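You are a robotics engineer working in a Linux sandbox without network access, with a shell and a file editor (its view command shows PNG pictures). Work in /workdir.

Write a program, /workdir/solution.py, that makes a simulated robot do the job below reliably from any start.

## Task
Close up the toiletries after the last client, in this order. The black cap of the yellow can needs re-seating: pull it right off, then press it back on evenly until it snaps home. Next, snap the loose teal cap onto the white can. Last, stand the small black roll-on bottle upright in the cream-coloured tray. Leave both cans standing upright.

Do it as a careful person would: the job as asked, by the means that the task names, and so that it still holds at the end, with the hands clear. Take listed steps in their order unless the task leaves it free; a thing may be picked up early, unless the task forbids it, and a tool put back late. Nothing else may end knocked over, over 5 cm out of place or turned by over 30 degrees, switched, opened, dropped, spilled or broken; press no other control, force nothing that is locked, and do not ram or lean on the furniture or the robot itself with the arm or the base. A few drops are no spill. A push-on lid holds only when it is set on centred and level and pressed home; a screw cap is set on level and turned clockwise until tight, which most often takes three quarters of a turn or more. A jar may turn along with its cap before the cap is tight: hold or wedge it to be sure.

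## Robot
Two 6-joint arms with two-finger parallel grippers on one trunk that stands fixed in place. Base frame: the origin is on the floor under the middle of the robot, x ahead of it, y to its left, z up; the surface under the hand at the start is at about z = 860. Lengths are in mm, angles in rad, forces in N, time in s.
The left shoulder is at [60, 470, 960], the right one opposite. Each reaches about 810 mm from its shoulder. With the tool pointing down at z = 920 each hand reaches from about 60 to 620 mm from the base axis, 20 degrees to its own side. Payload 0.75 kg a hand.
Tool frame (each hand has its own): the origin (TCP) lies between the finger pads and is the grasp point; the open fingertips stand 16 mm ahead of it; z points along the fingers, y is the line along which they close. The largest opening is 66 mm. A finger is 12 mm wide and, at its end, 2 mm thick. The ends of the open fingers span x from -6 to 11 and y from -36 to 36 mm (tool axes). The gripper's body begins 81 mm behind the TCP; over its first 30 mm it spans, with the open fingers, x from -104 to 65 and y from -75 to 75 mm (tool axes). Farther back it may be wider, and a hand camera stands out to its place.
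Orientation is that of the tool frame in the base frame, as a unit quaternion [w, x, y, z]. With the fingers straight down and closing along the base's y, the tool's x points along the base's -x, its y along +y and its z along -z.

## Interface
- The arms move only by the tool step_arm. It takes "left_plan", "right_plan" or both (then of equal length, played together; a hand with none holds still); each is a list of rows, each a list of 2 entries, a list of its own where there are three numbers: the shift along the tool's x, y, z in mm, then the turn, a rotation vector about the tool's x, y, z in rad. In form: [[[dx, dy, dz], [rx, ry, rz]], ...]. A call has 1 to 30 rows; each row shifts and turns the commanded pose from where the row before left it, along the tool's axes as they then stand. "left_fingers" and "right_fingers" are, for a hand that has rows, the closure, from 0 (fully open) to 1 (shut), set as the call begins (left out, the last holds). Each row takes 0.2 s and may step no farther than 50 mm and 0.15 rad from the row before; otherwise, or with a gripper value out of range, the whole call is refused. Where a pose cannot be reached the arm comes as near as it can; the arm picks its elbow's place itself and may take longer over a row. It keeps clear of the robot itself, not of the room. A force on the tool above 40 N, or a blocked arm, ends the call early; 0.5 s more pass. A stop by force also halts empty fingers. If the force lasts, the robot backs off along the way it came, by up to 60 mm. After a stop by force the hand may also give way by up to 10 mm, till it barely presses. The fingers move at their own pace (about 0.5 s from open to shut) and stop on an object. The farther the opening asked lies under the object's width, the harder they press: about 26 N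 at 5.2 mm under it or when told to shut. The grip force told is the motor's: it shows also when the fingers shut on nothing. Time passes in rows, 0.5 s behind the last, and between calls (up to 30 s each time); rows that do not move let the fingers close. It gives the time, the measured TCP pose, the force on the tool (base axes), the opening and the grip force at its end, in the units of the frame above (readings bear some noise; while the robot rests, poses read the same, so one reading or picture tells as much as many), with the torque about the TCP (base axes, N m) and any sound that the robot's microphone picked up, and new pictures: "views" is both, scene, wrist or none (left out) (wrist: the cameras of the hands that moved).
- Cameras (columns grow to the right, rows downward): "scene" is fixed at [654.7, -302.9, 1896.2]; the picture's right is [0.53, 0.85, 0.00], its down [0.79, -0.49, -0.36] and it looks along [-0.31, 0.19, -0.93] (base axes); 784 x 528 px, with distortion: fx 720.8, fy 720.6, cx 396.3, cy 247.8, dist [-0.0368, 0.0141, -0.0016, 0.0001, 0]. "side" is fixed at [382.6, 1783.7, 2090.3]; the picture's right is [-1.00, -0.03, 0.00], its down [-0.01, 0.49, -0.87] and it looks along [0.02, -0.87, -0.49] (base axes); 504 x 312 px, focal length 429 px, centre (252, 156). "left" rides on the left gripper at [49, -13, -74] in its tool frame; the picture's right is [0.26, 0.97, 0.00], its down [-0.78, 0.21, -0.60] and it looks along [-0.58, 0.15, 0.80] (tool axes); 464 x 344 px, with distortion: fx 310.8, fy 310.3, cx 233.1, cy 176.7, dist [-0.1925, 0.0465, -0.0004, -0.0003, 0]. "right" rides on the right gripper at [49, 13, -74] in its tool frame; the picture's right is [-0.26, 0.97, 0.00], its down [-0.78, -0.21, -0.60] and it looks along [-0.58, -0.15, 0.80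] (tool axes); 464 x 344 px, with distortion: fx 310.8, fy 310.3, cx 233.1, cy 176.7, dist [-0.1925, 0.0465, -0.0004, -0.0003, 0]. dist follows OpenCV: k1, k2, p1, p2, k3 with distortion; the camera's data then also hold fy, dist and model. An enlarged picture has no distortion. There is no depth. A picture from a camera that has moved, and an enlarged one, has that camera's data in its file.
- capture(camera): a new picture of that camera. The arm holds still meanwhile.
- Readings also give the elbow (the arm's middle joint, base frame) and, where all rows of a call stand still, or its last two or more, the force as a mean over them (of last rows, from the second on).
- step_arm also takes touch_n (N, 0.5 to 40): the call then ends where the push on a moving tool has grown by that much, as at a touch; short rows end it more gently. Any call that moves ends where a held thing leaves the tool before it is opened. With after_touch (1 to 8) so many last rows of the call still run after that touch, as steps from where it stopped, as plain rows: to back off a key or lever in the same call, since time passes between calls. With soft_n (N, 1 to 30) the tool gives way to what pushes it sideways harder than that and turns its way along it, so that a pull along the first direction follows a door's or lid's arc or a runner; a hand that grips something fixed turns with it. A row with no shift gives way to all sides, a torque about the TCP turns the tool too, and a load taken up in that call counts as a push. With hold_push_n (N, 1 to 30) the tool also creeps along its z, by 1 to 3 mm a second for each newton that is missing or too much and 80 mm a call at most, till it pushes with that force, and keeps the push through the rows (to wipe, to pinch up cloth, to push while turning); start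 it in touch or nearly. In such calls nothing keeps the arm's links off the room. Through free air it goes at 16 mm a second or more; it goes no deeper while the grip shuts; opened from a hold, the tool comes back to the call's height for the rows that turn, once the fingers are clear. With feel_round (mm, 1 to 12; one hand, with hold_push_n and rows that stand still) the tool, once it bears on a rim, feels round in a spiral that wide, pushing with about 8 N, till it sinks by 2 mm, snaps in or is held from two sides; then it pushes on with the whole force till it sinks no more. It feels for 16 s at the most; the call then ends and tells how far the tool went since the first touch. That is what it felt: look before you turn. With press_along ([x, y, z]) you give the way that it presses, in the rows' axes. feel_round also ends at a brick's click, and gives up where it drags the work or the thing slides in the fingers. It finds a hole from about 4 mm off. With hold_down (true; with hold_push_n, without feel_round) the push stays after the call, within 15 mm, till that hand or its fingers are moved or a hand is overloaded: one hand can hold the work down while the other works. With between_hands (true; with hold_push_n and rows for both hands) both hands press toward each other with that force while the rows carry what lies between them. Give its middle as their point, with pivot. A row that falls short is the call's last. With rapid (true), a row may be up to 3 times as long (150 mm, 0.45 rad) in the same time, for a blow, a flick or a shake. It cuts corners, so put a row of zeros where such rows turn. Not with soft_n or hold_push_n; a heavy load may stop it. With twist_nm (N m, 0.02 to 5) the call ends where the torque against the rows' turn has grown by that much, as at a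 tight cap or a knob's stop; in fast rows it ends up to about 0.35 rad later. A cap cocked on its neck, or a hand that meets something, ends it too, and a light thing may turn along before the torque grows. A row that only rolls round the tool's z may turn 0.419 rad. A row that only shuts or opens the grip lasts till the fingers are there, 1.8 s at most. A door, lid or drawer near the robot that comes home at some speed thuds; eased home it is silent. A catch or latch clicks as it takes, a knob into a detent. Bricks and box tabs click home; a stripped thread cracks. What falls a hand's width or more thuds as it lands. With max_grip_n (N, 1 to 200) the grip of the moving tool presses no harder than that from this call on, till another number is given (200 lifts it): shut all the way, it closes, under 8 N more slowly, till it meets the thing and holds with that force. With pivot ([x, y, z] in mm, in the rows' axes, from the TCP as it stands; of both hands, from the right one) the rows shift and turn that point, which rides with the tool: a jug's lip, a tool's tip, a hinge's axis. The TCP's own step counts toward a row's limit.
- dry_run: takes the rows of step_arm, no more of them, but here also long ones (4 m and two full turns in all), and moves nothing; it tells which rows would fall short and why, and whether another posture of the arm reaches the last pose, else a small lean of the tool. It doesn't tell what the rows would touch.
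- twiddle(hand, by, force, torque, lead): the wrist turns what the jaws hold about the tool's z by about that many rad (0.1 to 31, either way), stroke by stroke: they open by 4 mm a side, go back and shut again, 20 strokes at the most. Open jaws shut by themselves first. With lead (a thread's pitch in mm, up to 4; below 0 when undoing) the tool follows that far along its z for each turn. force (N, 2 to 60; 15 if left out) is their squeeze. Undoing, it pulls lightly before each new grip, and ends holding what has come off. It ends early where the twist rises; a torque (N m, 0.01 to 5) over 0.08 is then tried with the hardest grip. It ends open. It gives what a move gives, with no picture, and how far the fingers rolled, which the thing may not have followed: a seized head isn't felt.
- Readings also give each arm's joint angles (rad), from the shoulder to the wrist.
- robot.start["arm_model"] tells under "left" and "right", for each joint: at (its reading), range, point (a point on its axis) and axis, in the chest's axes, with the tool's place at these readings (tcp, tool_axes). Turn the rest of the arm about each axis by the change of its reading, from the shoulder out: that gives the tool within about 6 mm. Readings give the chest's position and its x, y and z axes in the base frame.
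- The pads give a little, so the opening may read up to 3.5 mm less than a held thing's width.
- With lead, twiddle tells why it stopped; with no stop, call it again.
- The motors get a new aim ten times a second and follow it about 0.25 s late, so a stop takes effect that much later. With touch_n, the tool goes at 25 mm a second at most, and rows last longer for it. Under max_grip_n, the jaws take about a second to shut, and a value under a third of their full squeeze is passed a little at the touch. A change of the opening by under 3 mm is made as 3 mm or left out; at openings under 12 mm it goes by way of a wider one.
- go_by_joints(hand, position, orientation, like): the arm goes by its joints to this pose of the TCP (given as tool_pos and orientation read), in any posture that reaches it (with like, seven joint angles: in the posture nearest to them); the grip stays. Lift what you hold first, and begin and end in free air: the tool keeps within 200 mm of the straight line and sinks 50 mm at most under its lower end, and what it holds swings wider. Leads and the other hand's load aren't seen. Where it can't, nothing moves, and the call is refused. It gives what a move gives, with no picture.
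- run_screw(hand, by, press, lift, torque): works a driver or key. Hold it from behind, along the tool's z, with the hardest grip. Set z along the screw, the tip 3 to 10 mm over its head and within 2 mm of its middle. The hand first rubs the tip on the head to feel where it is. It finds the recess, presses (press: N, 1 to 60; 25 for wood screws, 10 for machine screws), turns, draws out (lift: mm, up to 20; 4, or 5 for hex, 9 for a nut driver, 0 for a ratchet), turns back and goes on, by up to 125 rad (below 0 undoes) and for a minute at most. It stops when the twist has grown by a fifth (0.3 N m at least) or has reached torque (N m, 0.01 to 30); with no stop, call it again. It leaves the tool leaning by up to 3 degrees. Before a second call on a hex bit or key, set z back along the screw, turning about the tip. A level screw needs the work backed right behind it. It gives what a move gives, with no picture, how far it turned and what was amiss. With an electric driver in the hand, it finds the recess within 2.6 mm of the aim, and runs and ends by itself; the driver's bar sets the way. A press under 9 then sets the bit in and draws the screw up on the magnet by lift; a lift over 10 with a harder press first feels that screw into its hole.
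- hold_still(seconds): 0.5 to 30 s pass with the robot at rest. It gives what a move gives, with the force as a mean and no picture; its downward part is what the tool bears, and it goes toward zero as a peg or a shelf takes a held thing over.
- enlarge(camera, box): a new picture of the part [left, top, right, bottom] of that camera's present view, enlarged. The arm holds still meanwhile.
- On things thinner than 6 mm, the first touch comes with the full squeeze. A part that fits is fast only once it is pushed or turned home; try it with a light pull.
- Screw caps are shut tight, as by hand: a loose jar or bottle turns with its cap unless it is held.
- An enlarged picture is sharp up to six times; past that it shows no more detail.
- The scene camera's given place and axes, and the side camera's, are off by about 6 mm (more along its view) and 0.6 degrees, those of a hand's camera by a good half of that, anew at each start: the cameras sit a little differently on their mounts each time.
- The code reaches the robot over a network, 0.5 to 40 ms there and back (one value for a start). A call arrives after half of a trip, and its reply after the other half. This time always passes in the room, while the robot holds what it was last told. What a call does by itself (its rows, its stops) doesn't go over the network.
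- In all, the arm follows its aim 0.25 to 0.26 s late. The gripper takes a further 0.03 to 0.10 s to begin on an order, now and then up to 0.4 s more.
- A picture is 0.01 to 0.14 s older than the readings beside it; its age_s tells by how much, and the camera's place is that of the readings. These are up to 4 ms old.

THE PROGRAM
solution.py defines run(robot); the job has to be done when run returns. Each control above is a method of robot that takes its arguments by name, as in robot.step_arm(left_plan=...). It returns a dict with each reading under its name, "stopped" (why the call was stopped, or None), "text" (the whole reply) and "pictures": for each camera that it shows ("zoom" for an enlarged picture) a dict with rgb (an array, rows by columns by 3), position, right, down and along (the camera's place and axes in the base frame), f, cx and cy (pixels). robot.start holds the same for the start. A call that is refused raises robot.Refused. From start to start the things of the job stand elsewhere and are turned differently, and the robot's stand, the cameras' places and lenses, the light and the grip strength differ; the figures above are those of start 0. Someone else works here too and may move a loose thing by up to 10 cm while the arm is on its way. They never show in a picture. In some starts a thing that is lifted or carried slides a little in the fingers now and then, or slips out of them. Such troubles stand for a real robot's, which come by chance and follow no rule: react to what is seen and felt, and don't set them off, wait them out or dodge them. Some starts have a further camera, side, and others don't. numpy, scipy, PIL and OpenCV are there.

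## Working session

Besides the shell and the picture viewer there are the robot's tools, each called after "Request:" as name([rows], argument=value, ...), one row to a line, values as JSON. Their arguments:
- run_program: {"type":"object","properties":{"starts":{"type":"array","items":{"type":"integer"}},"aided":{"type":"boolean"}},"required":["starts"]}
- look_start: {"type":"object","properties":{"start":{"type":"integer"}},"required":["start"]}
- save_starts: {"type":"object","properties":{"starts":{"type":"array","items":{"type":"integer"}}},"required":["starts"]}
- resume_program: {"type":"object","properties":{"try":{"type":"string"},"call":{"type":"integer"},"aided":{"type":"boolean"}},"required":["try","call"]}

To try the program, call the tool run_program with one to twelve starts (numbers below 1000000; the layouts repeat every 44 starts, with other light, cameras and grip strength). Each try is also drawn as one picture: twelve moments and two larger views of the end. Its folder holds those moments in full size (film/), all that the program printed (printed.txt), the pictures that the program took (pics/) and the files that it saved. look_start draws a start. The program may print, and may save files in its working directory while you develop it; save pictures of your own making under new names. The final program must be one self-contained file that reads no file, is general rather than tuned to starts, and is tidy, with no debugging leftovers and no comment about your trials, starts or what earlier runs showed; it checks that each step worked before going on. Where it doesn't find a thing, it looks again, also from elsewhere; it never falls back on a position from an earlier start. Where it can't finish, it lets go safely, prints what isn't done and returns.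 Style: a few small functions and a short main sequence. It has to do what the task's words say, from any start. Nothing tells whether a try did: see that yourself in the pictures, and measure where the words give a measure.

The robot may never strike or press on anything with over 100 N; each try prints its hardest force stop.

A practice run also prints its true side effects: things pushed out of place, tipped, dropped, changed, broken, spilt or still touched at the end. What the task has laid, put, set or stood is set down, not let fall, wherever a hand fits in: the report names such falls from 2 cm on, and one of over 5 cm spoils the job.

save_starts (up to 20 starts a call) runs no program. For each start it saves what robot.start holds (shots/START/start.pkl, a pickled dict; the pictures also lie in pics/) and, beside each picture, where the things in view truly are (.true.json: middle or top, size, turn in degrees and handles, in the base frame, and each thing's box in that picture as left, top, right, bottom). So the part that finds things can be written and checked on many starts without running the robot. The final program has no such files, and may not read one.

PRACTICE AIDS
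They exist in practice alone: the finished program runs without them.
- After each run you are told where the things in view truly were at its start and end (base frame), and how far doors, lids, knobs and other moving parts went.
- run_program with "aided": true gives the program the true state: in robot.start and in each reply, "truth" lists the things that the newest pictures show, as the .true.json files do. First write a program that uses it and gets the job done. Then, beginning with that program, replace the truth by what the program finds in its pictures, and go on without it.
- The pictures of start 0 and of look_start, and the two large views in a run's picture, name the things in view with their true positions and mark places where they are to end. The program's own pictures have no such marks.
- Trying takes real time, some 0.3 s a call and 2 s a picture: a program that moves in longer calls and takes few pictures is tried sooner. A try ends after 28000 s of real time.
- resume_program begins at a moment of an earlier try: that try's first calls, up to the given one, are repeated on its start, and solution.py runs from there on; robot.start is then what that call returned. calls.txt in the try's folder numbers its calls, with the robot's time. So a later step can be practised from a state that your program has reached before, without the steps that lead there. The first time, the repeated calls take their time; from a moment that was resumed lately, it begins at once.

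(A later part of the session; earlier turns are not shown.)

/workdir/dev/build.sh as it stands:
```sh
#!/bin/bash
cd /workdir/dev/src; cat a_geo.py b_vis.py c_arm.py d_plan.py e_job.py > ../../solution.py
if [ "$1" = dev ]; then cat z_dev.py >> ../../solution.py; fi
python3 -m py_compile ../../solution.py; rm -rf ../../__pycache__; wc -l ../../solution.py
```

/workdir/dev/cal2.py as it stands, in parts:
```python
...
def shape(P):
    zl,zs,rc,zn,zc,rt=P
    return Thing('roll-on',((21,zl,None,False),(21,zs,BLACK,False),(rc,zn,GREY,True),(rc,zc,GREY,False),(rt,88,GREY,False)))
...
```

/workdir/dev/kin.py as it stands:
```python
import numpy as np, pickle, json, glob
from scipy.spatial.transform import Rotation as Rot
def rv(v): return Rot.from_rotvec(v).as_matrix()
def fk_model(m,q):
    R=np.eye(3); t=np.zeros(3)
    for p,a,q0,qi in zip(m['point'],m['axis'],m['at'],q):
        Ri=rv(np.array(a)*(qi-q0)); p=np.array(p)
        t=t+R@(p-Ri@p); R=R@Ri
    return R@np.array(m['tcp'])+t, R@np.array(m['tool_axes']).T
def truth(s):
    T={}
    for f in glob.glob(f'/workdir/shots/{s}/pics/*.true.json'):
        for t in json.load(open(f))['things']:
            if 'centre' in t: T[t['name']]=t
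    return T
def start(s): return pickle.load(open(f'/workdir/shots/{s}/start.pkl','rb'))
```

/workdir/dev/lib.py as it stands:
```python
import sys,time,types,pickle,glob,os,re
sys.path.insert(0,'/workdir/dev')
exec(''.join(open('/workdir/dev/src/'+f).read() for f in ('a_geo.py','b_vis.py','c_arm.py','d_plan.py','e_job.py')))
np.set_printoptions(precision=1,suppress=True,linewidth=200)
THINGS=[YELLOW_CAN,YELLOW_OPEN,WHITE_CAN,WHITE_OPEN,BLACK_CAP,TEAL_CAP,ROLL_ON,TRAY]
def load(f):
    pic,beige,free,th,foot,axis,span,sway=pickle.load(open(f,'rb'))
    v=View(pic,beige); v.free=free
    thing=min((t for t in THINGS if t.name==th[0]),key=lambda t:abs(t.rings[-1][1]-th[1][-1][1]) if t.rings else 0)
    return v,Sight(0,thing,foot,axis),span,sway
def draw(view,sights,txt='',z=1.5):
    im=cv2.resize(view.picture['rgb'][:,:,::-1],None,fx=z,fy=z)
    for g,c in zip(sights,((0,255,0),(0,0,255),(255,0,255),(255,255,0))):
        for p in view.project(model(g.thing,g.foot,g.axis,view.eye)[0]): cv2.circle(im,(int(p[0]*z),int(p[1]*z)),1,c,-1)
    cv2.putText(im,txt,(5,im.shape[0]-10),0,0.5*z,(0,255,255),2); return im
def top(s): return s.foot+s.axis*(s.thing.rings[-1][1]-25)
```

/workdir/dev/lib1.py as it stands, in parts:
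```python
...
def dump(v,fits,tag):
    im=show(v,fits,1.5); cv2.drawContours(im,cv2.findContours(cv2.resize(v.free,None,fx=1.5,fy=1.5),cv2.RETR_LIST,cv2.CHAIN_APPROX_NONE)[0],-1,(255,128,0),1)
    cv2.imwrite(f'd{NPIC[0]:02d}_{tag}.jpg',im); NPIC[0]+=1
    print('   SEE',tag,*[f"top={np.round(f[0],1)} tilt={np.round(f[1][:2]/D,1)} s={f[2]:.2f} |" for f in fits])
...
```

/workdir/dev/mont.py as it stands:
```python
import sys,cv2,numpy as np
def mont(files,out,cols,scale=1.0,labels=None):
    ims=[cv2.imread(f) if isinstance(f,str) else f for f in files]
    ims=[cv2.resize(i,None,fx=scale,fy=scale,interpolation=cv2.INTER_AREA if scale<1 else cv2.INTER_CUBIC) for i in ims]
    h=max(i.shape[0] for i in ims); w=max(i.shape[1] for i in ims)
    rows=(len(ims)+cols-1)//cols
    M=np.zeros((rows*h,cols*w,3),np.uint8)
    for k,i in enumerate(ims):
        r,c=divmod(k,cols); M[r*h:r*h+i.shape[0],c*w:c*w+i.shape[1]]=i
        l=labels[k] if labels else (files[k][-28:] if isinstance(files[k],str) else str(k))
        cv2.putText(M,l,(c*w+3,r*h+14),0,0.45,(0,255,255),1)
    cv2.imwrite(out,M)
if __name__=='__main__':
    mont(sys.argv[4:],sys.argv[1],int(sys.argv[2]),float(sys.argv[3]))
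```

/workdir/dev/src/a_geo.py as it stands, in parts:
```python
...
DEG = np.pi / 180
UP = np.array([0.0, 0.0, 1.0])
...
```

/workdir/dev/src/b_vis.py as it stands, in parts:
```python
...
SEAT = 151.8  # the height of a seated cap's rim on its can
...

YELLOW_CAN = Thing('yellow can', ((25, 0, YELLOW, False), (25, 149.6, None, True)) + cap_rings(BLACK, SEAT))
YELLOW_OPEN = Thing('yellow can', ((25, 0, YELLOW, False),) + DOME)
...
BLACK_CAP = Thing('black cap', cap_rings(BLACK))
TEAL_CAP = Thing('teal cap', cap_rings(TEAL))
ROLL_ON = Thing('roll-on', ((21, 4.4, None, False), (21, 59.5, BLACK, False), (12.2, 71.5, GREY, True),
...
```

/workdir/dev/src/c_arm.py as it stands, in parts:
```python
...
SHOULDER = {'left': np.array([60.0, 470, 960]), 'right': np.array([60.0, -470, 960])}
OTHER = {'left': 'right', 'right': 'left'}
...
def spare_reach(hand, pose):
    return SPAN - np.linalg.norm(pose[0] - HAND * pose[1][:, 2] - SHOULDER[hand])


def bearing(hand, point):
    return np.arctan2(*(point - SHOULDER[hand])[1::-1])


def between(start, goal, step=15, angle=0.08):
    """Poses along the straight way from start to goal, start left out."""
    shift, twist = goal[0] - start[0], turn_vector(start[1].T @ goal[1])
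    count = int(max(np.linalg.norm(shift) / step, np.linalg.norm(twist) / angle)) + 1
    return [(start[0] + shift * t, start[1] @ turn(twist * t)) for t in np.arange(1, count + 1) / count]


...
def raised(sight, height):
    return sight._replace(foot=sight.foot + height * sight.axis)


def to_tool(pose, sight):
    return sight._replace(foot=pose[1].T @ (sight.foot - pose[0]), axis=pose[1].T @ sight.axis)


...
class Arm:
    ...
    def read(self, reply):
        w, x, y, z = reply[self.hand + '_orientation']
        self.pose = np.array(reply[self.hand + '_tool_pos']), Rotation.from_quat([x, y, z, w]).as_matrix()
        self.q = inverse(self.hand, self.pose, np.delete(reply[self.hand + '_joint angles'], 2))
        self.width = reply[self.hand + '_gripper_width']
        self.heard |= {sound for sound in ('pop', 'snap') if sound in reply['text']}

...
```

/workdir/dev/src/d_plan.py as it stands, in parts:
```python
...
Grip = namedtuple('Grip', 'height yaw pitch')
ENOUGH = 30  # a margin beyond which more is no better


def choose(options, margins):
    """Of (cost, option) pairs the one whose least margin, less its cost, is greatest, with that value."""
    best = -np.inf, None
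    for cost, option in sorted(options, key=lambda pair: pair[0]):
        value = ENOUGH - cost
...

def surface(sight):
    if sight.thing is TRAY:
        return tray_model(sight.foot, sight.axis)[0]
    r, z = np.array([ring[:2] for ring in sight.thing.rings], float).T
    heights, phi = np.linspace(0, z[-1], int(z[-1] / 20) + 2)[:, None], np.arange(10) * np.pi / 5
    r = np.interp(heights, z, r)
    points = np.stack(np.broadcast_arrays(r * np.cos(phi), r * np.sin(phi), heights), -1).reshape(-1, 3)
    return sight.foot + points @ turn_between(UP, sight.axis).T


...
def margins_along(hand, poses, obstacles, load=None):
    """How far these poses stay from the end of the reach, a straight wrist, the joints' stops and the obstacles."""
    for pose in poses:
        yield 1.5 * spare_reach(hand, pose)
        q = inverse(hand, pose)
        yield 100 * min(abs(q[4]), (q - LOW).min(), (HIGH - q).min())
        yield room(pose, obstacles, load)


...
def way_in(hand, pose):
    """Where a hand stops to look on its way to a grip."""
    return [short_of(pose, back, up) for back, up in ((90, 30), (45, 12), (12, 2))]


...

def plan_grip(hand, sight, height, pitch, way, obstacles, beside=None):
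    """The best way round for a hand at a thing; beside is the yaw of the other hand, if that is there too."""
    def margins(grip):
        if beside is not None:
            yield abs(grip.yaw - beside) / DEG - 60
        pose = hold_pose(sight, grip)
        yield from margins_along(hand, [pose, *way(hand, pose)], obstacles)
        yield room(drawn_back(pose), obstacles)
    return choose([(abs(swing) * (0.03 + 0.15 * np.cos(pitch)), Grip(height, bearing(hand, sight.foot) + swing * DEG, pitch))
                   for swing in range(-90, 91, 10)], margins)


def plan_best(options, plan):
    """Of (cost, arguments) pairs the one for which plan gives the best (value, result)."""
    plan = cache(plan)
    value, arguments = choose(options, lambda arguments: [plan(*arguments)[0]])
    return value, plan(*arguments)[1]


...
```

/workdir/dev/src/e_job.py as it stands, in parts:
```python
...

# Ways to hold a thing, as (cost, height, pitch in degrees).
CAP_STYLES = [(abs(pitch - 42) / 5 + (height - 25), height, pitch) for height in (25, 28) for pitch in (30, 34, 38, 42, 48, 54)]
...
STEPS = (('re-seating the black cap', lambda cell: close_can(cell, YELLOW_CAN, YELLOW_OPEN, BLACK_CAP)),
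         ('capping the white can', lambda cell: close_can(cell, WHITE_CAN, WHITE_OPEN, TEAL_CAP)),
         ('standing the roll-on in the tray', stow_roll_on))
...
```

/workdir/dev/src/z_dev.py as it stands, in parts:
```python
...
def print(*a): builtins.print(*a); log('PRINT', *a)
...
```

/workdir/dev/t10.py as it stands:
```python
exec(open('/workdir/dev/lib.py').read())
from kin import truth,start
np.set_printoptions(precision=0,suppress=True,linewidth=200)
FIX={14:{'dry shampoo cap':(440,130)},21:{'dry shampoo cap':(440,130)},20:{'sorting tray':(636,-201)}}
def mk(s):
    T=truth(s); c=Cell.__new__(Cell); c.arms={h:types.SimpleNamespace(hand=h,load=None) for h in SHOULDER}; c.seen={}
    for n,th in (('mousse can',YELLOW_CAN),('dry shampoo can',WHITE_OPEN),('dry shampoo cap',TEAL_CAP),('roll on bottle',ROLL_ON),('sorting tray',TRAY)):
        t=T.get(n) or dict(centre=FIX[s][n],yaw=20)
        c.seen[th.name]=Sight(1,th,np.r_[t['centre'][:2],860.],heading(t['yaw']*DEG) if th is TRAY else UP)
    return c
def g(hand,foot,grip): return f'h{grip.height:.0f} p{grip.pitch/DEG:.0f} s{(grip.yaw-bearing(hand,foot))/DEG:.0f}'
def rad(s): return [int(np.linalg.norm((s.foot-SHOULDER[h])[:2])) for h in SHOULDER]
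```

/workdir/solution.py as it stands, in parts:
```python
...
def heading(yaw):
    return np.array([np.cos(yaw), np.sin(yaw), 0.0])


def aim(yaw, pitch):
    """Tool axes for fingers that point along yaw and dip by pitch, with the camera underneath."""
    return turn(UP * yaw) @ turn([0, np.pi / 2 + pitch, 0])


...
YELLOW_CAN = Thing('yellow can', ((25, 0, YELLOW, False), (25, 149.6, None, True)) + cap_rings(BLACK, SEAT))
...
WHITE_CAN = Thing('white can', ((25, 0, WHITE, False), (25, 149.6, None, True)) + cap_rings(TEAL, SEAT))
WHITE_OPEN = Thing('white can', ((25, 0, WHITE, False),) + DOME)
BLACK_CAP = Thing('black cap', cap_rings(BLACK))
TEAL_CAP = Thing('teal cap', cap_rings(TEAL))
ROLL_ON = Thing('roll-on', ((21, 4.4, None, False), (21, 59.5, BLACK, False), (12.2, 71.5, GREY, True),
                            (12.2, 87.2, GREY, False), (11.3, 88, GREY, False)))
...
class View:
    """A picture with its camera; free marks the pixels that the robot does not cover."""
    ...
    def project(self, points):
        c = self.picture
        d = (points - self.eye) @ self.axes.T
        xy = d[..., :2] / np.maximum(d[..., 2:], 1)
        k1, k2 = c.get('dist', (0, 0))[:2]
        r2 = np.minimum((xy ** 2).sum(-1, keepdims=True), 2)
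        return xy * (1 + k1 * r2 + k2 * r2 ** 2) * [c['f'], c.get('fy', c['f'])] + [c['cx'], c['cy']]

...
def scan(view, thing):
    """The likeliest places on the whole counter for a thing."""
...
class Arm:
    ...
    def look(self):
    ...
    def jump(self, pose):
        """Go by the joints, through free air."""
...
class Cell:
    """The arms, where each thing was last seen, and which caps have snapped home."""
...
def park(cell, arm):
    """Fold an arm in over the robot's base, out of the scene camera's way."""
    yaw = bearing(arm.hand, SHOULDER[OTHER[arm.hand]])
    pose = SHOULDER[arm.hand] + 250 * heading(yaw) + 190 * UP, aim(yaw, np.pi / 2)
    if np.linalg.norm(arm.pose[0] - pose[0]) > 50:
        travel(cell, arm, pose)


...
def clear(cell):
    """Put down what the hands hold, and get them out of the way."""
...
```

```bash
cd /workdir; for r in 019_start17 020_start12; do dev/lg $r 0 100 | sed 's/Bc([^)]*)//; s/q5=[^ ]*//' | cut -c1-110 | paste -sd' ' | sed 's/ \([0-9]* \(glide\|_run\)\)/\n\1/g'; done
```

```text
 TRUE Y(604,-72,z860,t0) W(596,151,z860,t0) Ro(522,-406,z860,t0)  Tr(647,-244,z860,t0) Tc(490,180,z860,t0) 
1 _run_code._run t=30 l [596.9 -77 987.2]  F=[-2 3 7] w=46.5 
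3 glide t=34 l [513.1 8.5 987.3]  F=[14 -15 -9] w=46.5 e=[0.3 -0.1 -2.9] r=0.2  TRUE Y(521,14,z860,t0)  
5 glide t=34 l [512.8 8.8 987.4]  F=[11 -12 -10] w=46.5 e=[-0 0.2 -2.8] r=0.4 
7 glide t=38 l [597.4 -75.1 987.4]  F=[-20 19 4] w=46.5 e=[0.5 1.9 -2.8] r=0.5  TRUE Y(604,-70,z860,t0)  
9 glide t=39 l [597.5 -75.7 987.1]  F=[-18 17 8] w=46.5 e=[0.6 1.3 3.9] r=0.7 
10 _run.relax t=40 l [597.5 -75.9 987.2]  F=[7 -7 0] w=46.5  TRUE Y(605,-70,z860,t0)  
12 glide t=43 l [511.8 7.1 987.3]  F=[14 -13 -10] w=46.5 e=[-1 -1.5 -2.9] r=0.1  TRUE Y(519,13,z860,t1)  
14 glide t=44 l [511.5 8.3 987.6]  F=[11 -13 -11] w=46.5 e=[-1.3 -0.3 -7.6] r=0.8  TRUE Y(519,14,z860,t2)  
16 glide t=48 l [598.3 -73.8 987.6]  F=[-20 21 3] w=46.5 e=[1.4 3.2 -7.6] r=0.9  TRUE Y(604,-68,z860,t2)  
18 glide t=49 l [598.3 -75.5 987.3]  F=[-13 15 6] w=46.5 e=[1.4 1.5 4.1] r=0.7 
19 _run.relax t=50 l [598.1 -75.8 987.4]  F=[6 -5 -2] w=46.5  TRUE Y(605,-70,z860,t1)  
21 glide t=53 l [512 7.7 987.4]  F=[14 -14 -9] w=46.2 e=[-0.8 -0.9 -2.8] r=0.4  TRUE Y(519,14,z860,t1)  
23 glide t=54 l [511.5 8.1 993.4]  F=[0 1 -13] w=46.2 e=[-1.3 -0.5 -7.8] r=1.2  TRUE Y(519,14,z865,t2)  
25 glide t=58 l [596.4 -76.5 987.7]  F=[-22 20 2] w=46.2 e=[-0.5 0.5 -13.5] r=1.7  TRUE Y(602,-70,z860,t3)  
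27 glide t=59 l [598.2 -76.4 987.5]  F=[-18 18 7] w=46.2 e=[1.3 0.6 4.3] r=0.5 
28 _run.relax t=60 l [598.3 -76.8 987.6]  F=[-6 6 -1] w=46.2  TRUE Y(604,-71,z860,t1)  cpu 0
 TRUE Y(605,-94,z860,t0) W(582,49,z860,t0) Ro(321,-492,z860,t0)  
1 _run_code._run t=33 r [612.7 -113.8 966]  F=[0 0 7] w=48.0 
3 glide t=37 r [511.4 -178.2 966.7]  F=[14 8 -8] w=48.0 e=[-0.3 0.6 -2.5] r=0.4  TRUE Y(503,-158,z860,t1)  Tr(581,-359,z860,t0) Tc(440,130,z860,t0) 
5 glide t=38 r [510.9 -178.6 966.5]  F=[12 7 -8] w=48.0 e=[-0.8 0.2 -2.7] r=0.5  TRUE Y(503,-158,z860,t0)  
7 glide t=41 r [611.1 -112 966.3]  F=[-15 -9 3] w=48.0 e=[-1.5 1.8 -2.9] r=0.4  TRUE Y(604,-92,z860,t0)  
9 glide t=42 r [612.4 -112.2 965.8]  F=[2 1 9] w=48.0 e=[-0.2 1.6 3.6] r=0.5 
10 _run.relax t=43 r [612.5 -112.2 966]  F=[0 -2 -2] w=48.0  TRUE Y(605,-92,z860,t0)  
12 glide t=46 r [511.1 -179.7 966.6]  F=[13 7 -8] w=48.0 e=[-0.6 -0.9 -2.6] r=0.6  TRUE Y(503,-159,z860,t1)  
14 glide t=47 r [510 -178.7 969.8]  F=[-1 1 -14] w=48.0 e=[-1.7 0.1 -4.4] r=0.9  TRUE Y(502,-159,z863,t1)  
16 glide t=51 r [610.4 -113.8 966.7]  F=[-14 -9 2] w=48.0 e=[-2.2 0 -7.5] r=1.1  TRUE Y(603,-94,z860,t2)  
18 glide t=52 r [612 -113.3 966]  F=[-10 -5 7] w=48.0 e=[-0.6 0.5 3.8] r=0.3 
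19 _run.relax t=52 r [612 -113.4 966.2]  F=[11 6 -0] w=48.0  TRUE Y(604,-93,z860,t0)  
21 glide t=56 r [510.2 -178.7 966.5]  F=[12 9 -7] w=48.0 e=[-1.5 0.1 -2.7] r=0.4  TRUE Y(502,-159,z860,t1)  
23 glide t=57 r [510.5 -179.3 974.9]  F=[-2 0 -14] w=48.0 e=[-1.2 -0.5 -5.3] r=0.8  TRUE Y(502,-160,z868,t1)  
25 glide t=61 r [609.9 -114.9 970.1]  F=[-14 -10 -0] w=48.0 e=[-2.7 -1.1 -10.1] r=1.3  TRUE Y(602,-96,z863,t1)  
27 glide t=62 r [612.1 -113.7 965.9]  F=[-9 -6 8] w=48.0 e=[-0.5 0.1 3.7] r=0.4 
28 _run.relax t=62 r [612.1 -113.8 966.1]  F=[15 8 -1] w=47.9  TRUE Y(604,-94,z860,t0)  cpu 0
```

```bash
cd /workdir; cp -r dev/src dev/src_v1; python3 - <<'E'
p='dev/src/d_plan.py'; s=open(p).read()
s=s.replace("        yield 1.5 * spare_reach(hand, pose)\n","        yield 1.2 * (spare_reach(hand, pose) - 5)\n")
s=s[:s.index("def plan_best")]
s=s.replace('''ENOUGH = 30  # a margin beyond which more is no better
''','''ENOUGH = 30  # a margin beyond which more is no better

# Ways to hold a thing, as (cost, height, pitch).
CAN_STYLES = [(abs(pitch - 12) / 6 + (height - 100) / 12, height, pitch * DEG) for height in (100, 120) for pitch in (0, 6, 12, 18)]
CAP_STYLES = [(abs(pitch - 42) / 5 + height - 25, height, pitch * DEG) for height in (25, 28) for pitch in (30, 34, 38, 42, 48, 54)]
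BOTTLE_STYLES = [(abs(pitch - 65) / 8, 38, pitch * DEG) for pitch in range(40, 91, 10)]
''')
s=s.replace('''def plan_grip(hand, sight, height, pitch, way, obstacles, beside=None):''','''def swings(pitch):
    """How far a hand may point aside from straight out of its shoulder, as (cost, angle)."""
    return [(abs(swing) * (0.03 + 0.15 * np.cos(pitch)), swing * DEG) for swing in range(-90, 91, 10)]


def plan_grip(hand, sight, height, pitch, way, obstacles, beside=None):''')
s=s.replace('''    return choose([(abs(swing) * (0.03 + 0.15 * np.cos(pitch)), Grip(height, bearing(hand, sight.foot) + swing * DEG, pitch))
                   for swing in range(-90, 91, 10)], margins)''','''    return choose([(cost, Grip(height, bearing(hand, sight.foot) + swing, pitch)) for cost, swing in swings(pitch)], margins)''')
s+='''def plan_best(styles, plan, hands=SHOULDER):
    """Of what plan gives for each hand and style, as (value, result), the best."""
    plan = cache(plan)
    value, best = choose([(cost, (hand, *style)) for hand in hands for cost, *style in styles], lambda x: [plan(*x)[0]])
    return value, plan(*best)[1]


def plan_transfer(cell, sight, goal, styles, way):
    """An arm and its grips to take a thing and to put it at a goal."""
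    def plan(hand, height, pitch):
        first, pick = plan_grip(hand, sight, height, pitch, way_in, at_sight)
        second, place = plan_grip(hand, goal, height, pitch, way, at_goal)
        return min(first, second) + 0.2 * (max(first, second) - ENOUGH), (cell.arms[hand], pick, place)
    at_sight, at_goal = cell.obstacles(sight), cell.obstacles(sight, goal)
    return plan_best(styles, plan)


def plan_pull(cell, can):
    """One arm and its grip on a can, and the other arm and its grip on the cap."""
    @cache
    def on_cap(hand, beside):
        return plan_best(CAP_STYLES[:6], lambda hand, height, pitch: plan_grip(
            hand, can, SEAT + height - 1, pitch, way_off, obstacles, beside), [hand])

    def plan(hand, height, pitch):
        first, hold = plan_grip(hand, can, height, pitch, way_in, obstacles)
        second, pull = on_cap(OTHER[hand], round(hold.yaw, 1))
        return min(first + 5, second), (cell.arms[hand], hold, cell.arms[OTHER[hand]], pull)
    obstacles = cell.obstacles(can)
    return plan_best(CAN_STYLES, plan)


def plan_slide(cell, can, goal):
    """An arm and its grips at both ends, to slide a can over the counter to a goal."""
    def grips(hand, height, pitch, swing):
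        return [Grip(height, bearing(hand, end.foot) + swing, pitch) for end in (can, goal)]

    def margins(option):
        hand, (start, end) = option[0], map(hold_pose, (can, goal), grips(*option))
        yield from margins_along(hand, [start, end, *way_in(hand, start), *way_in(hand, end)], obstacles)
        yield from margins_along(hand, between(start, end, 25, 0.2), obstacles, to_tool(start, can))
    obstacles = cell.obstacles(can)
    value, best = choose([(cost + more, (hand, height, pitch, swing)) for hand in SHOULDER
                          for cost, height, pitch in CAN_STYLES for more, swing in swings(pitch)], margins)
    return value, (cell.arms[best[0]], *grips(*best))


def plan_spot(cell, can, plan):
    """Where a can had best stand for the work that plan lays out; mostly where it is."""
    def margins(spot):
        if spot is not can:
            yield plan_slide(cell, can, spot)[0] + 8
        yield plan(spot)[0]
    front = min(sight.foot[0] for sight in cell.seen.values()) + 20
    spots = [(6 + np.hypot(x, y) / 40, can._replace(foot=can.foot + [x, y, 0]))
             for x in range(0, -241, -30) for y in range(-240, 241, 30) if can.foot[0] + x >= front or x == 0]
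    return choose([(0, can), *spots], margins)[1]
'''
open(p,'w').write(s)
E
cat > dev/t12.py <<'E'
exec(open('/workdir/dev/t10.py').read().replace(",'e_job.py'",""))
def shown(cell,can,plan):
    spot=plan_spot(cell,can,plan); v,r=plan(spot); o=''
    if spot is not can:
        w,(a,g1,g2)=plan_slide(cell,can,spot); o=f'(v0 {plan(can)[0]:.0f}; {(spot.foot-can.foot)[:2]} {w:.0f} {a.hand[0]} {g(a.hand,can.foot,g1)})'
    return spot,v,r,o
for s in range(int(sys.argv[1]),44,2):
    cell=mk(s); can=cell.seen['yellow can']; t0=time.time()
    spot,v,(a,h,b,p),o=shown(cell,can,lambda c:plan_pull(cell,c))
    o=f'{s:2d} {time.time()-t0:3.0f}s Y {v:3.0f} {o} {a.hand[0]} {g(a.hand,spot.foot,h)} / {g(b.hand,spot.foot,p)[5:]}'
    can, cap = cell.seen['white can'], cell.seen['teal cap']
    spot,v,(arm,pick,place),o2=shown(cell,can,lambda c:plan_transfer(cell, cap, raised(c,SEAT), CAP_STYLES, way_on))
    o+=f' | T {v:3.0f} {o2} {arm.hand[0]} {g(arm.hand,spot.foot,place)}'
    bottle, tray = cell.seen['roll-on'], cell.seen['tray']; goal = bottle._replace(foot=tray.foot + 4 * UP)
    v,(arm,pick,place)=plan_transfer(cell, bottle, goal, BOTTLE_STYLES, way_up)
    o+=f' | R {v:3.0f} p{pick.pitch/DEG:.0f} {time.time()-t0:3.0f}s'
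    print(o,flush=True)
E
sed -i "s/^# Ways to hold a thing, as (cost, height, pitch in degrees).$//; /^CAP_STYLES = .*pitch) for height/d; /^BOTTLE_STYLES = .*38, pitch) for/d" dev/src/e_job.py
export OMP_NUM_THREADS=1 OPENBLAS_NUM_THREADS=1; (timeout 570 python3 dev/t12.py 0 > /tmp/p0.txt 2>&1 &  timeout 570 python3 dev/t12.py 1 > /tmp/p1.txt 2>&1; wait); sort -n /tmp/p0.txt /tmp/p1.txt | sed 's/  */ /g'
```

```text
 0 5s Y 21 l h120 p12 s10 / p42 s20 | T 27 l h25 p42 s0 | R 22 p90 5s
 1 1s Y 24 l h120 p12 s10 / p42 s20 | T 27 l h25 p42 s0 | R 23 p90 1s
 2 2s Y 30 (v0 18; [-60. -30.] 27 r h120 p18 s0) l h100 p12 s0 / p42 s0 | T 27 l h25 p42 s0 | R 23 p80 3s
 3 0s Y 28 r h120 p12 s0 / p42 s0 | T 27 l h25 p42 s0 | R 22 p80 1s
 4 0s Y 30 r h100 p12 s0 / p42 s0 | T 27 (v0 19; [ 0. 30.] 21 l h120 p12 s-40) l h25 p42 s0 | R 24 p80 6s
 5 3s Y 30 (v0 20; [-60. 30.] 27 r h120 p12 s0) l h100 p12 s-10 / p42 s0 | T 27 l h25 p42 s0 | R 24 p80 4s
 6 0s Y 28 l h100 p12 s0 / p34 s0 | T 27 l h25 p42 s0 | R 22 p80 1s
 7 5s Y 30 (v0 -21; [-90. 30.] 27 r h120 p12 s0) l h100 p12 s-20 / p42 s0 | T 27 (v0 -11; [-60. 60.] 24 l h120 p12 s-10) l h25 p42 s0 | R 23 p80 20s
 8 0s Y 29 r h100 p12 s0 / p42 s10 | T 27 l h25 p42 s0 | R 23 p90 0s
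 9 12s Y 30 (v0 5; [-150. -30.] 27 r h120 p12 s0) l h100 p12 s10 / p42 s0 | T 27 l h25 p42 s0 | R 24 p80 13s
10 4s Y 30 (v0 8; [-90. 0.] 27 r h120 p12 s0) l h100 p12 s0 / p42 s0 | T 27 l h25 p42 s0 | R 23 p80 4s
11 0s Y 29 l h100 p6 s0 / p42 s0 | T 27 l h25 p42 s0 | R 24 p80 1s
12 6s Y 30 (v0 7; [-120. -30.] 30 r h100 p12 s0) l h100 p12 s-10 / p42 s0 | T 22 l h25 p38 s0 | R 22 p80 9s
13 5s Y 30 (v0 5; [-60. -60.] 23 r h120 p12 s30) r h100 p12 s-10 / p42 s0 | T 25 l h25 p42 s-30 | R 25 p80 5s
14 0s Y 26 l h100 p12 s30 / p42 s30 | T 27 l h25 p42 s0 | R 24 p80 1s
15 1s Y 26 l h100 p12 s20 / p42 s30 | T 27 l h25 p42 s0 | R 21 p90 1s
16 0s Y 27 l h100 p12 s20 / p42 s20 | T 27 l h25 p42 s0 | R 22 p80 1s
17 1s Y 25 l h100 p12 s-10 / p34 s0 | T 27 l h25 p42 s0 | R 13 p60 1s
18 0s Y 26 l h100 p6 s20 / p42 s20 | T 27 (v0 16; [-30. 30.] 25 l h120 p12 s-20) l h25 p42 s0 | R 22 p80 9s
19 0s Y 30 l h100 p12 s10 / p42 s0 | T 27 l h25 p42 s0 | R 22 p90 0s
20 16s Y 18 (v0 -19; [-60. 0.] 5 l h100 p12 s30) r h100 p12 s-10 / p30 s-10 | T 23 l h25 p38 s0 | R 18 p60 17s
21 15s Y 30 (v0 4; [-180. 0.] 26 r h120 p18 s10) l h100 p12 s0 / p42 s0 | T 28 r h25 p42 s-10 | R 23 p80 15s
22 0s Y 29 l h100 p18 s-20 / p42 s0 | T 27 l h25 p42 s0 | R 17 p80 1s
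23 30s Y 23 (v0 -28; [-180. 120.] 21 r h120 p12 s0) l h100 p12 s60 / p42 s50 | T 27 l h25 p42 s0 | R 22 p90 30s
24 0s Y 29 l h100 p6 s0 / p42 s0 | T 25 l h25 p38 s0 | R 19 p80 1s
25 1s Y 24 l h100 p12 s30 / p42 s30 | T 27 l h25 p42 s0 | R 18 p70 1s
26 0s Y 30 l h100 p12 s10 / p42 s0 | T 27 l h25 p42 s0 | R 24 p80 0s
27 0s Y 30 l h100 p12 s0 / p42 s0 | T 27 l h25 p42 s0 | R 24 p80 0s
28 21s Y 30 (v0 5; [-180. -30.] 14 r h120 p12 s40) l h100 p12 s10 / p42 s0 | T 27 l h25 p42 s0 | R 23 p80 21s
29 0s Y 30 l h100 p12 s-10 / p42 s0 | T 27 l h25 p42 s0 | R 24 p80 0s
30 1s Y 30 (v0 22; [-30. 0.] 30 r h100 p12 s0) r h100 p12 s0 / p42 s0 | T 27 l h25 p42 s-10 | R 23 p90 1s
31 4s Y 28 (v0 21; [-30. 0.] 27 r h120 p12 s0) r h120 p12 s0 / p42 s0 | T 27 l h25 p42 s0 | R 20 p90 5s
32 19s Y 27 (v0 15; [-60. 30.] 27 r h120 p12 s0) l h120 p12 s10 / p42 s10 | T 27 l h25 p42 s0 | R 24 p80 19s
33 3s Y 30 (v0 5; [-60. -60.] 23 r h120 p18 s20) l h100 p12 s10 / p42 s0 | T 25 l h25 p42 s-30 | R 23 p90 4s
34 9s Y 30 (v0 3; [-120. -60.] 25 r h120 p12 s10) l h100 p12 s0 / p42 s0 | T 27 l h25 p42 s0 | R 25 p80 9s
35 3s Y 30 (v0 -22; [-60. 60.] 27 r h120 p12 s0) l h100 p12 s-20 / p42 s0 | T 27 (v0 12; [-30. 30.] 27 l h120 p12 s-10) l h25 p42 s0 | R 22 p90 14s
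36 19s Y 30 (v0 -33; [-180. 120.] 27 r h120 p18 s0) l h100 p12 s0 / p42 s0 | T 26 l h25 p42 s0 | R 24 p80 19s
37 6s Y 30 (v0 4; [-90. -60.] 26 r h120 p12 s10) l h100 p12 s-10 / p42 s0 | T 27 l h25 p42 s0 | R 17 p70 6s
38 0s Y 29 l h100 p18 s10 / p42 s0 | T 27 l h25 p42 s0 | R 23 p80 0s
39 3s Y 30 (v0 10; [-60. 0.] 28 r h120 p12 s0) l h100 p12 s0 / p42 s0 | T 27 l h25 p42 s0 | R 24 p80 4s
40 7s Y 30 (v0 18; [-120. -30.] 27 r h120 p12 s0) l h100 p12 s10 / p42 s0 | T 27 l h25 p42 s0 | R 23 p80 7s
41 25s Y 29 (v0 17; [-210. 30.] 27 r h120 p12 s0) l h100 p12 s30 / p42 s10 | T 27 l h25 p42 s0 | R 25 p80 25s
42 20s Y 18 (v0 5; [-30. -30.] 18 r h120 p12 s0) l h120 p6 s20 / p42 s20 | T 27 l h25 p42 s0 | R 24 p80 20s
43 0s Y 28 l h100 p6 s0 / p42 s10 | T 27 l h25 p42 s0 | R 23 p80 1s
```

```bash
cd /workdir; sed -i 's/plan_slide(cell, can, spot)\[0\] + 8/plan_slide(cell, can, spot)[0] + 3/; s/(6 + np.hypot(x, y) \/ 40/(9 + np.hypot(x, y) \/ 60/' dev/src/d_plan.py; export OMP_NUM_THREADS=1 OPENBLAS_NUM_THREADS=1; (timeout 570 python3 dev/t12.py 0 > /tmp/p0.txt 2>&1 &  timeout 570 python3 dev/t12.py 1 > /tmp/p1.txt 2>&1; wait); sort -n /tmp/p0.txt /tmp/p1.txt | sed 's/  */ /g' | grep "v0\|[YT] 1[0-9] " | sed 's/| R.*//'; python3 - <<'E'
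exec(open('/workdir/dev/t10.py').read())
for s in (20,42,17): print(s,{k:v.foot[:2] for k,v in mk(s).seen.items()}, mk(s).seen['tray'].axis*100)
E
cp shots/20/pics/*scene.png /tmp/a.png; python3 dev/mont.py /tmp/m.png 2 1 shots/20/pics/*scene.png shots/42/pics/*scene.png
```

```text
 2 2s Y 30 (v0 18; [-60. -30.] 27 r h120 p18 s0) l h100 p12 s0 / p42 s0 | T 27 l h25 p42 s0 
 4 0s Y 30 r h100 p12 s0 / p42 s0 | T 19 l h25 p38 s-30 
 7 5s Y 30 (v0 -21; [-90. 30.] 27 r h120 p12 s0) l h100 p12 s-20 / p42 s0 | T 27 (v0 -11; [-60. 60.] 24 l h120 p12 s-10) l h25 p42 s0 
 9 12s Y 30 (v0 5; [-150. -30.] 27 r h120 p12 s0) l h100 p12 s10 / p42 s0 | T 27 l h25 p42 s0 
10 4s Y 30 (v0 8; [-90. 0.] 27 r h120 p12 s0) l h100 p12 s0 / p42 s0 | T 27 l h25 p42 s0 
12 6s Y 30 (v0 7; [-120. -30.] 30 r h100 p12 s0) l h100 p12 s-10 / p42 s0 | T 22 l h25 p38 s0 
13 16s Y 27 (v0 5; [-30. -60.] 23 r h120 p12 s30) l h100 p12 s20 / p42 s20 | T 25 l h25 p42 s-30 
18 0s Y 26 l h100 p6 s20 / p42 s20 | T 27 (v0 16; [-30. 30.] 25 l h120 p12 s-20) l h25 p42 s0 
20 16s Y 7 (v0 -19; [-30. 0.] 5 l h100 p12 s30) r h100 p12 s-10 / p30 s0 | T 23 l h25 p38 s0 
21 18s Y 30 (v0 4; [-180. 0.] 26 r h120 p18 s10) l h100 p12 s0 / p42 s0 | T 28 r h25 p42 s-10 
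23 22s Y 23 (v0 -28; [-180. 120.] 21 r h120 p12 s0) l h100 p12 s60 / p42 s50 | T 27 l h25 p42 s0 
28 24s Y 30 (v0 5; [-180. -30.] 14 r h120 p12 s40) l h100 p12 s10 / p42 s0 | T 27 l h25 p42 s0 
32 25s Y 30 (v0 15; [-150. 150.] 27 r h120 p12 s0) l h100 p12 s10 / p42 s0 | T 27 l h25 p42 s0 
33 13s Y 27 (v0 5; [-60. -30.] 23 r h120 p18 s20) r h120 p12 s0 / p42 s10 | T 25 l h25 p42 s-30 
34 22s Y 29 (v0 3; [-90. -60.] 25 r h120 p12 s-10) l h100 p12 s10 / p42 s10 | T 27 l h25 p42 s0 
35 4s Y 30 (v0 -22; [-60. 60.] 27 r h120 p12 s0) l h100 p12 s-20 / p42 s0 | T 27 (v0 12; [-60. 0.] 27 l h120 p12 s-10) l h25 p42 s0 
36 16s Y 30 (v0 -33; [-180. 120.] 27 r h120 p18 s0) l h100 p12 s0 / p42 s0 | T 26 l h25 p42 s0 
37 6s Y 30 (v0 4; [-120. 0.] 27 r h100 p6 s-10) l h100 p12 s0 / p42 s0 | T 27 l h25 p42 s0 
39 2s Y 30 (v0 10; [-60. 0.] 28 r h120 p12 s0) l h100 p12 s0 / p42 s0 | T 27 l h25 p42 s0 
40 7s Y 30 (v0 18; [-120. -30.] 27 r h120 p12 s0) l h100 p12 s10 / p42 s0 | T 27 l h25 p42 s0 
41 21s Y 17 l h100 p12 s-40 / p38 s0 | T 27 l h25 p42 s0 
42 21s Y 18 (v0 5; [-30. -30.] 18 r h120 p12 s0) l h120 p6 s20 / p42 s20 | T 27 l h25 p42 s0 
20 {'yellow can': array([663.,  47.]), 'white can': array([650., 158.]), 'teal cap': array([490., 230.]), 'roll-on': array([ 409., -408.]), 'tray': array([ 636., -201.])} [94. 34.  0.]
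42 {'yellow can': array([ 538., -118.]), 'white can': array([471.,  26.]), 'teal cap': array([440., 180.]), 'roll-on': array([ 397., -397.]), 'tray': array([ 364., -165.])} [ 14. -99.   0.]
17 {'yellow can': array([603., -72.]), 'white can': array([596., 151.]), 'teal cap': array([490., 180.]), 'roll-on': array([ 522., -406.]), 'tray': array([ 647., -244.])} [ 10. -99.   0.]
```

View /tmp/m.png

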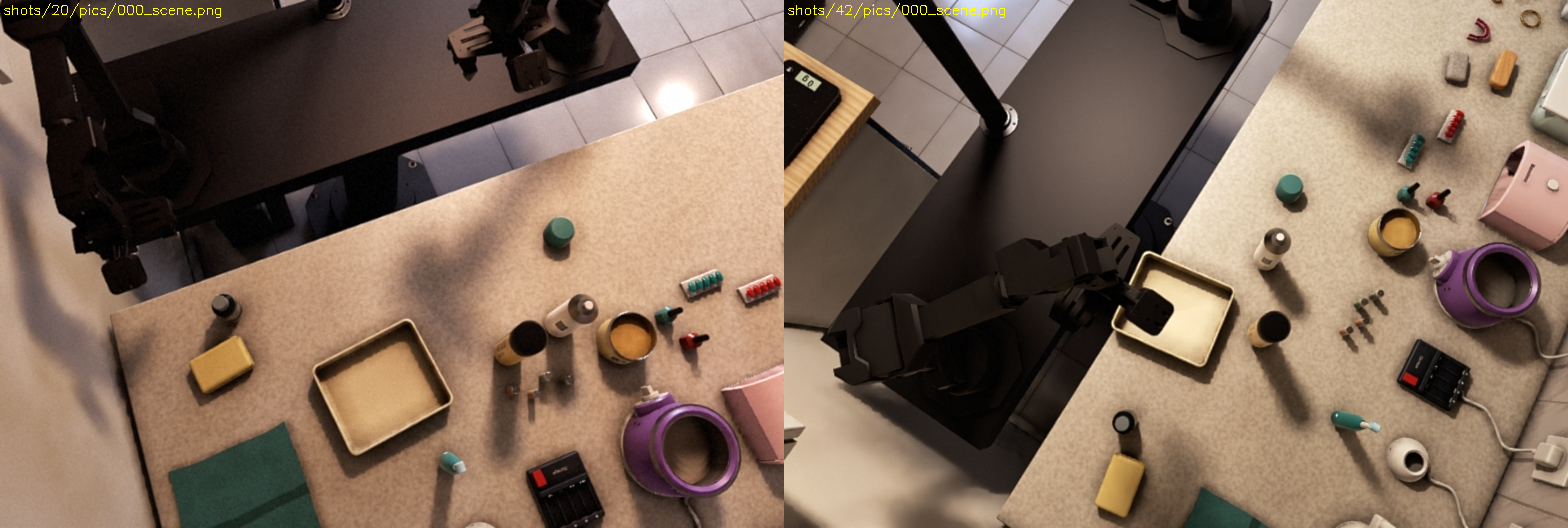

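```bash
cd /workdir; python3 - <<'E'
p='dev/src/d_plan.py'; s=open(p).read()
s=s.replace('''        if spot is not can:
            yield plan_slide(cell, can, spot)[0] + 3
        yield plan(spot)[0]
''','''        sliding = ENOUGH if spot is can else plan_slide(cell, can, spot)[0]
        yield sliding
        yield jointly(sliding, plan(spot)[0])
''').replace("(9 + np.hypot(x, y) / 60","(7 + np.hypot(x, y) / 45")
s=s.replace("return min(first, second) + 0.2 * (max(first, second) - ENOUGH), (cell","return jointly(first, second), (cell")
s=s.replace("return min(first + 5, second), (cell","return jointly(min(first + 5, ENOUGH), second), (cell")
s=s.replace('''def surface(sight):''','''def jointly(*values):
    """The value of a plan with two parts: mostly that of the worse."""
    return min(values) + 0.3 * (max(values) - ENOUGH)


def surface(sight):''')
open(p,'w').write(s)
E
cat > dev/src/x3.py <<'E'

def _run(robot):
    import pickle
    cell = Cell(robot); clear(cell)
    out = {'truth': robot.start.get('truth'), 'zoom': [], 'hand': []}
    r = robot.capture(camera='scene'); view = View(r['pictures']['scene']); out['scene'] = view.picture; out['truth'] = r['truth']
    try: out['side'] = robot.capture(camera='side')['pictures']['side']
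    except robot.Refused as e: print('no side', e)
    done = []
    for thing in (YELLOW_CAN, WHITE_OPEN, ROLL_ON, TEAL_CAP, BLACK_CAP, WHITE_CAN):
        places = []
        for sight in scan(view, thing):
            if len(places) < 2 and all(np.linalg.norm(sight.foot - p) > 35 for p in places):
                places.append(sight.foot); uv = view.project(surface(sight)).mean(0)
                if all(np.linalg.norm(uv - d) > 25 for d in done):
                    done.append(uv); size = np.array(view.free.shape[::-1]) // 3
                    corner = np.clip(uv - size / 2, 0, 2 * size).astype(int)
                    out['zoom'].append((uv, robot.enlarge(camera='scene', box=np.r_[corner, corner + size].tolist())['pictures']['zoom']))
    for arm in cell.arms.values():
        for swing, radius, pitch in ((10, 260, 90), (10, 380, 70), (55, 380, 70), (55, 260, 90)):
            yaw = swing * DEG * (1 if arm.hand == 'right' else -1)
            arm.jump((SHOULDER[arm.hand] + radius * heading(yaw) + 210 * UP, aim(yaw, pitch * DEG)))
            v = arm.look(); out['hand'].append((arm.hand, v.picture, v.beige, v.free))
        park(cell, arm)
    pickle.dump(out, open('views.pkl', 'wb'))
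E
dev/build.sh dev; cat dev/src/x3.py >> solution.py
```

```text
1061 ../../solution.py
```

Request:
run_program(starts=[20,42,9,23,28,35], aided=true)

```text
start 20: the program crashed; ended at 0 s after 0 calls; force stops 0; side effects: none; picture: runs/021_start20/film.png
truly, at the start (base frame, mm): mousse can middle [663.0, 47.0, 950.0], turned -26.0 degrees; dry shampoo can middle [650.0, 158.0, 950.0], turned -116.0 degrees; roll on bottle middle [409.0, -408.0, 904.0], turned 127.0 degrees; sorting tray top [639.0, -191.0, 864.0], turned -173.0 degrees; bath sponge middle [500.0, -450.0, 876.0]; dry shampoo cap middle [490.0, 230.0, 884.0], turned -90.0 degrees; mousse cap middle [663.0, 47.0, 1035.0], turned -26.0 degrees
truly, at the end (base frame, mm): mousse can middle [663.0, 47.0, 950.0], turned -26.0 degrees; dry shampoo can middle [650.0, 158.0, 950.0], turned -116.0 degrees; roll on bottle middle [409.0, -408.0, 904.0], turned 127.0 degrees; sorting tray top [639.0, -191.0, 864.0], turned -173.0 degrees; bath sponge middle [500.0, -450.0, 876.0]; dry shampoo cap middle [490.0, 230.0, 884.0], turned -90.0 degrees; mousse cap middle [663.0, 47.0, 1035.0], turned -26.0 degrees
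Traceback (most recent call last):
  File "solution.py", line 1042, in <module>
    _hold, _transfer = plan_hold, plan_transfer
                       ^^^^^^^^^
NameError: name 'plan_hold' is not defined. Did you mean: 'plan_pull'?

start 42: the program crashed; ended at 0 s after 0 calls; force stops 0; side effects: none; picture: runs/021_start42/film.png
truly, at the start (base frame, mm): mousse can middle [538.0, -118.0, 950.0], turned -84.0 degrees; dry shampoo can middle [471.0, 26.0, 950.0], turned -132.0 degrees; roll on bottle middle [397.0, -397.0, 904.0], turned -67.0 degrees; sorting tray top [364.0, -165.0, 864.0], turned -82.0 degrees; mousse cap middle [538.0, -118.0, 1035.0], turned -84.0 degrees; sorting tray middle [364.0, -165.0, 882.0], turned -82.0 degrees; dry shampoo cap middle [440.0, 180.0, 884.0], turned -90.0 degrees; bath sponge middle [450.0, -500.0, 876.0]
truly, at the end (base frame, mm): mousse can middle [538.0, -118.0, 950.0], turned -84.0 degrees; dry shampoo can middle [471.0, 26.0, 950.0], turned -132.0 degrees; roll on bottle middle [397.0, -397.0, 904.0], turned -67.0 degrees; sorting tray top [364.0, -165.0, 864.0], turned -82.0 degrees; mousse cap middle [538.0, -118.0, 1035.0], turned -84.0 degrees; sorting tray middle [364.0, -165.0, 882.0], turned -82.0 degrees; dry shampoo cap middle [440.0, 180.0, 884.0], turned -90.0 degrees; bath sponge middle [450.0, -500.0, 876.0]
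Traceback (most recent call last):
  File "solution.py", line 1042, in <module>
    _hold, _transfer = plan_hold, plan_transfer
                       ^^^^^^^^^
NameError: name 'plan_hold' is not defined. Did you mean: 'plan_pull'?

start 9: the program crashed; ended at 0 s after 0 calls; force stops 0; side effects: none; picture: runs/021_start9/film.png
truly, at the start (base frame, mm): mousse can middle [591.0, -56.0, 950.0], turned 23.0 degrees; dry shampoo can middle [472.0, 71.0, 950.0], turned -96.0 degrees; roll on bottle middle [315.0, -544.0, 904.0], turned 146.0 degrees; sorting tray top [381.0, -252.0, 864.0], turned -160.0 degrees; sorting tray middle [381.0, -252.0, 882.0], turned -160.0 degrees; dry shampoo cap middle [440.0, 180.0, 884.0], turned -90.0 degrees; mousse cap middle [591.0, -56.0, 1035.0], turned 23.0 degrees; bath sponge middle [450.0, -500.0, 876.0]
truly, at the end (base frame, mm): mousse can middle [591.0, -56.0, 950.0], turned 23.0 degrees; dry shampoo can middle [472.0, 71.0, 950.0], turned -96.0 degrees; roll on bottle middle [315.0, -544.0, 904.0], turned 146.0 degrees; sorting tray top [381.0, -252.0, 864.0], turned -160.0 degrees; sorting tray middle [381.0, -252.0, 882.0], turned -160.0 degrees; dry shampoo cap middle [440.0, 180.0, 884.0], turned -90.0 degrees; mousse cap middle [591.0, -56.0, 1035.0], turned 23.0 degrees; bath sponge middle [450.0, -500.0, 876.0]
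Traceback (most recent call last):
  File "solution.py", line 1042, in <module>
    _hold, _transfer = plan_hold, plan_transfer
                       ^^^^^^^^^
NameError: name 'plan_hold' is not defined. Did you mean: 'plan_pull'?

start 23: the program crashed; ended at 0 s after 0 calls; force stops 0; side effects: none; picture: runs/021_start23/film.png
truly, at the start (base frame, mm): mousse can middle [611.0, -146.0, 950.0], turned -171.0 degrees; dry shampoo can middle [476.0, 54.0, 950.0], turned 43.0 degrees; roll on bottle middle [392.0, -383.0, 904.0], turned -97.0 degrees; sorting tray top [435.0, -231.0, 864.0], turned -6.0 degrees; sorting tray middle [435.0, -231.0, 882.0], turned -6.0 degrees; dry shampoo cap middle [440.0, 180.0, 884.0], turned -90.0 degrees; mousse cap middle [611.0, -146.0, 1035.0], turned -171.0 degrees; bath sponge middle [450.0, -500.0, 876.0]
truly, at the end (base frame, mm): mousse can middle [611.0, -146.0, 950.0], turned -171.0 degrees; dry shampoo can middle [476.0, 54.0, 950.0], turned 43.0 degrees; roll on bottle middle [392.0, -383.0, 904.0], turned -97.0 degrees; sorting tray top [435.0, -231.0, 864.0], turned -6.0 degrees; sorting tray middle [435.0, -231.0, 882.0], turned -6.0 degrees; dry shampoo cap middle [440.0, 180.0, 884.0], turned -90.0 degrees; mousse cap middle [611.0, -146.0, 1035.0], turned -171.0 degrees; bath sponge middle [450.0, -500.0, 876.0]
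Traceback (most recent call last):
  File "solution.py", line 1042, in <module>
    _hold, _transfer = plan_hold, plan_transfer
                       ^^^^^^^^^
NameError: name 'plan_hold' is not defined. Did you mean: 'plan_pull'?

start 28: the program crashed; ended at 0 s after 0 calls; force stops 0; side effects: none; picture: runs/021_start28/film.png
truly, at the start (base frame, mm): mousse can middle [537.0, -92.0, 950.0], turned 163.0 degrees; dry shampoo can middle [451.0, -29.0, 950.0], turned 68.0 degrees; roll on bottle middle [301.0, -357.0, 904.0], turned -172.0 degrees; sorting tray top [508.0, -268.0, 864.0], turned 163.0 degrees; mousse cap middle [537.0, -92.0, 1035.0], turned 163.0 degrees; dry shampoo cap middle [390.0, 180.0, 884.0], turned -90.0 degrees; sorting tray middle [508.0, -268.0, 882.0], turned 163.0 degrees; bath sponge middle [400.0, -500.0, 876.0]; rechargeable battery middle [630.0, 38.0, 885.0], turned -90.0 degrees; wax tin middle [620.0, 200.0, 895.0], turned -90.0 degrees; rechargeable battery middle [630.0, -26.0, 885.0], turned -90.0 degrees; rechargeable battery middle [650.0, 70.0, 885.0], turned -90.0 degrees
truly, at the end (base frame, mm): mousse can middle [537.0, -92.0, 950.0], turned 163.0 degrees; dry shampoo can middle [451.0, -29.0, 950.0], turned 68.0 degrees; roll on bottle middle [301.0, -357.0, 904.0], turned -172.0 degrees; sorting tray top [508.0, -268.0, 864.0], turned 163.0 degrees; mousse cap middle [537.0, -92.0, 1035.0], turned 163.0 degrees; dry shampoo cap middle [390.0, 180.0, 884.0], turned -90.0 degrees; sorting tray middle [508.0, -268.0, 882.0], turned 163.0 degrees; bath sponge middle [400.0, -500.0, 876.0]; rechargeable battery middle [630.0, 38.0, 885.0], turned -90.0 degrees; wax tin middle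 [620.0, 200.0, 895.0], turned -90.0 degrees; rechargeable battery middle [630.0, -26.0, 885.0], turned -90.0 degrees; rechargeable battery middle [650.0, 70.0, 885.0], turned -90.0 degrees
Traceback (most recent call last):
  File "solution.py", line 1042, in <module>
    _hold, _transfer = plan_hold, plan_transfer
                       ^^^^^^^^^
NameError: name 'plan_hold' is not defined. Did you mean: 'plan_pull'?

start 35: the program crashed; ended at 0 s after 0 calls; force stops 0; side effects: none; picture: runs/021_start35/film.png
truly, at the start (base frame, mm): mousse can middle [622.0, -129.0, 950.0], turned 72.0 degrees; dry shampoo can middle [668.0, 136.0, 950.0], turned -29.0 degrees; roll on bottle middle [410.0, -497.0, 904.0], turned 149.0 degrees; sorting tray top [413.0, -220.0, 864.0], turned -24.0 degrees; bath sponge middle [500.0, -450.0, 876.0]; sorting tray middle [413.0, -220.0, 882.0], turned -24.0 degrees; dry shampoo cap middle [490.0, 230.0, 884.0], turned -90.0 degrees; mousse cap middle [622.0, -129.0, 1035.0], turned 72.0 degrees
truly, at the end (base frame, mm): mousse can middle [622.0, -129.0, 950.0], turned 72.0 degrees; dry shampoo can middle [668.0, 136.0, 950.0], turned -29.0 degrees; roll on bottle middle [410.0, -497.0, 904.0], turned 149.0 degrees; sorting tray top [413.0, -220.0, 864.0], turned -24.0 degrees; bath sponge middle [500.0, -450.0, 876.0]; sorting tray middle [413.0, -220.0, 882.0], turned -24.0 degrees; dry shampoo cap middle [490.0, 230.0, 884.0], turned -90.0 degrees; mousse cap middle [622.0, -129.0, 1035.0], turned 72.0 degrees
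Traceback (most recent call last):
  File "solution.py", line 1042, in <module>
    _hold, _transfer = plan_hold, plan_transfer
                       ^^^^^^^^^
NameError: name 'plan_hold' is not defined. Did you mean: 'plan_pull'?
```

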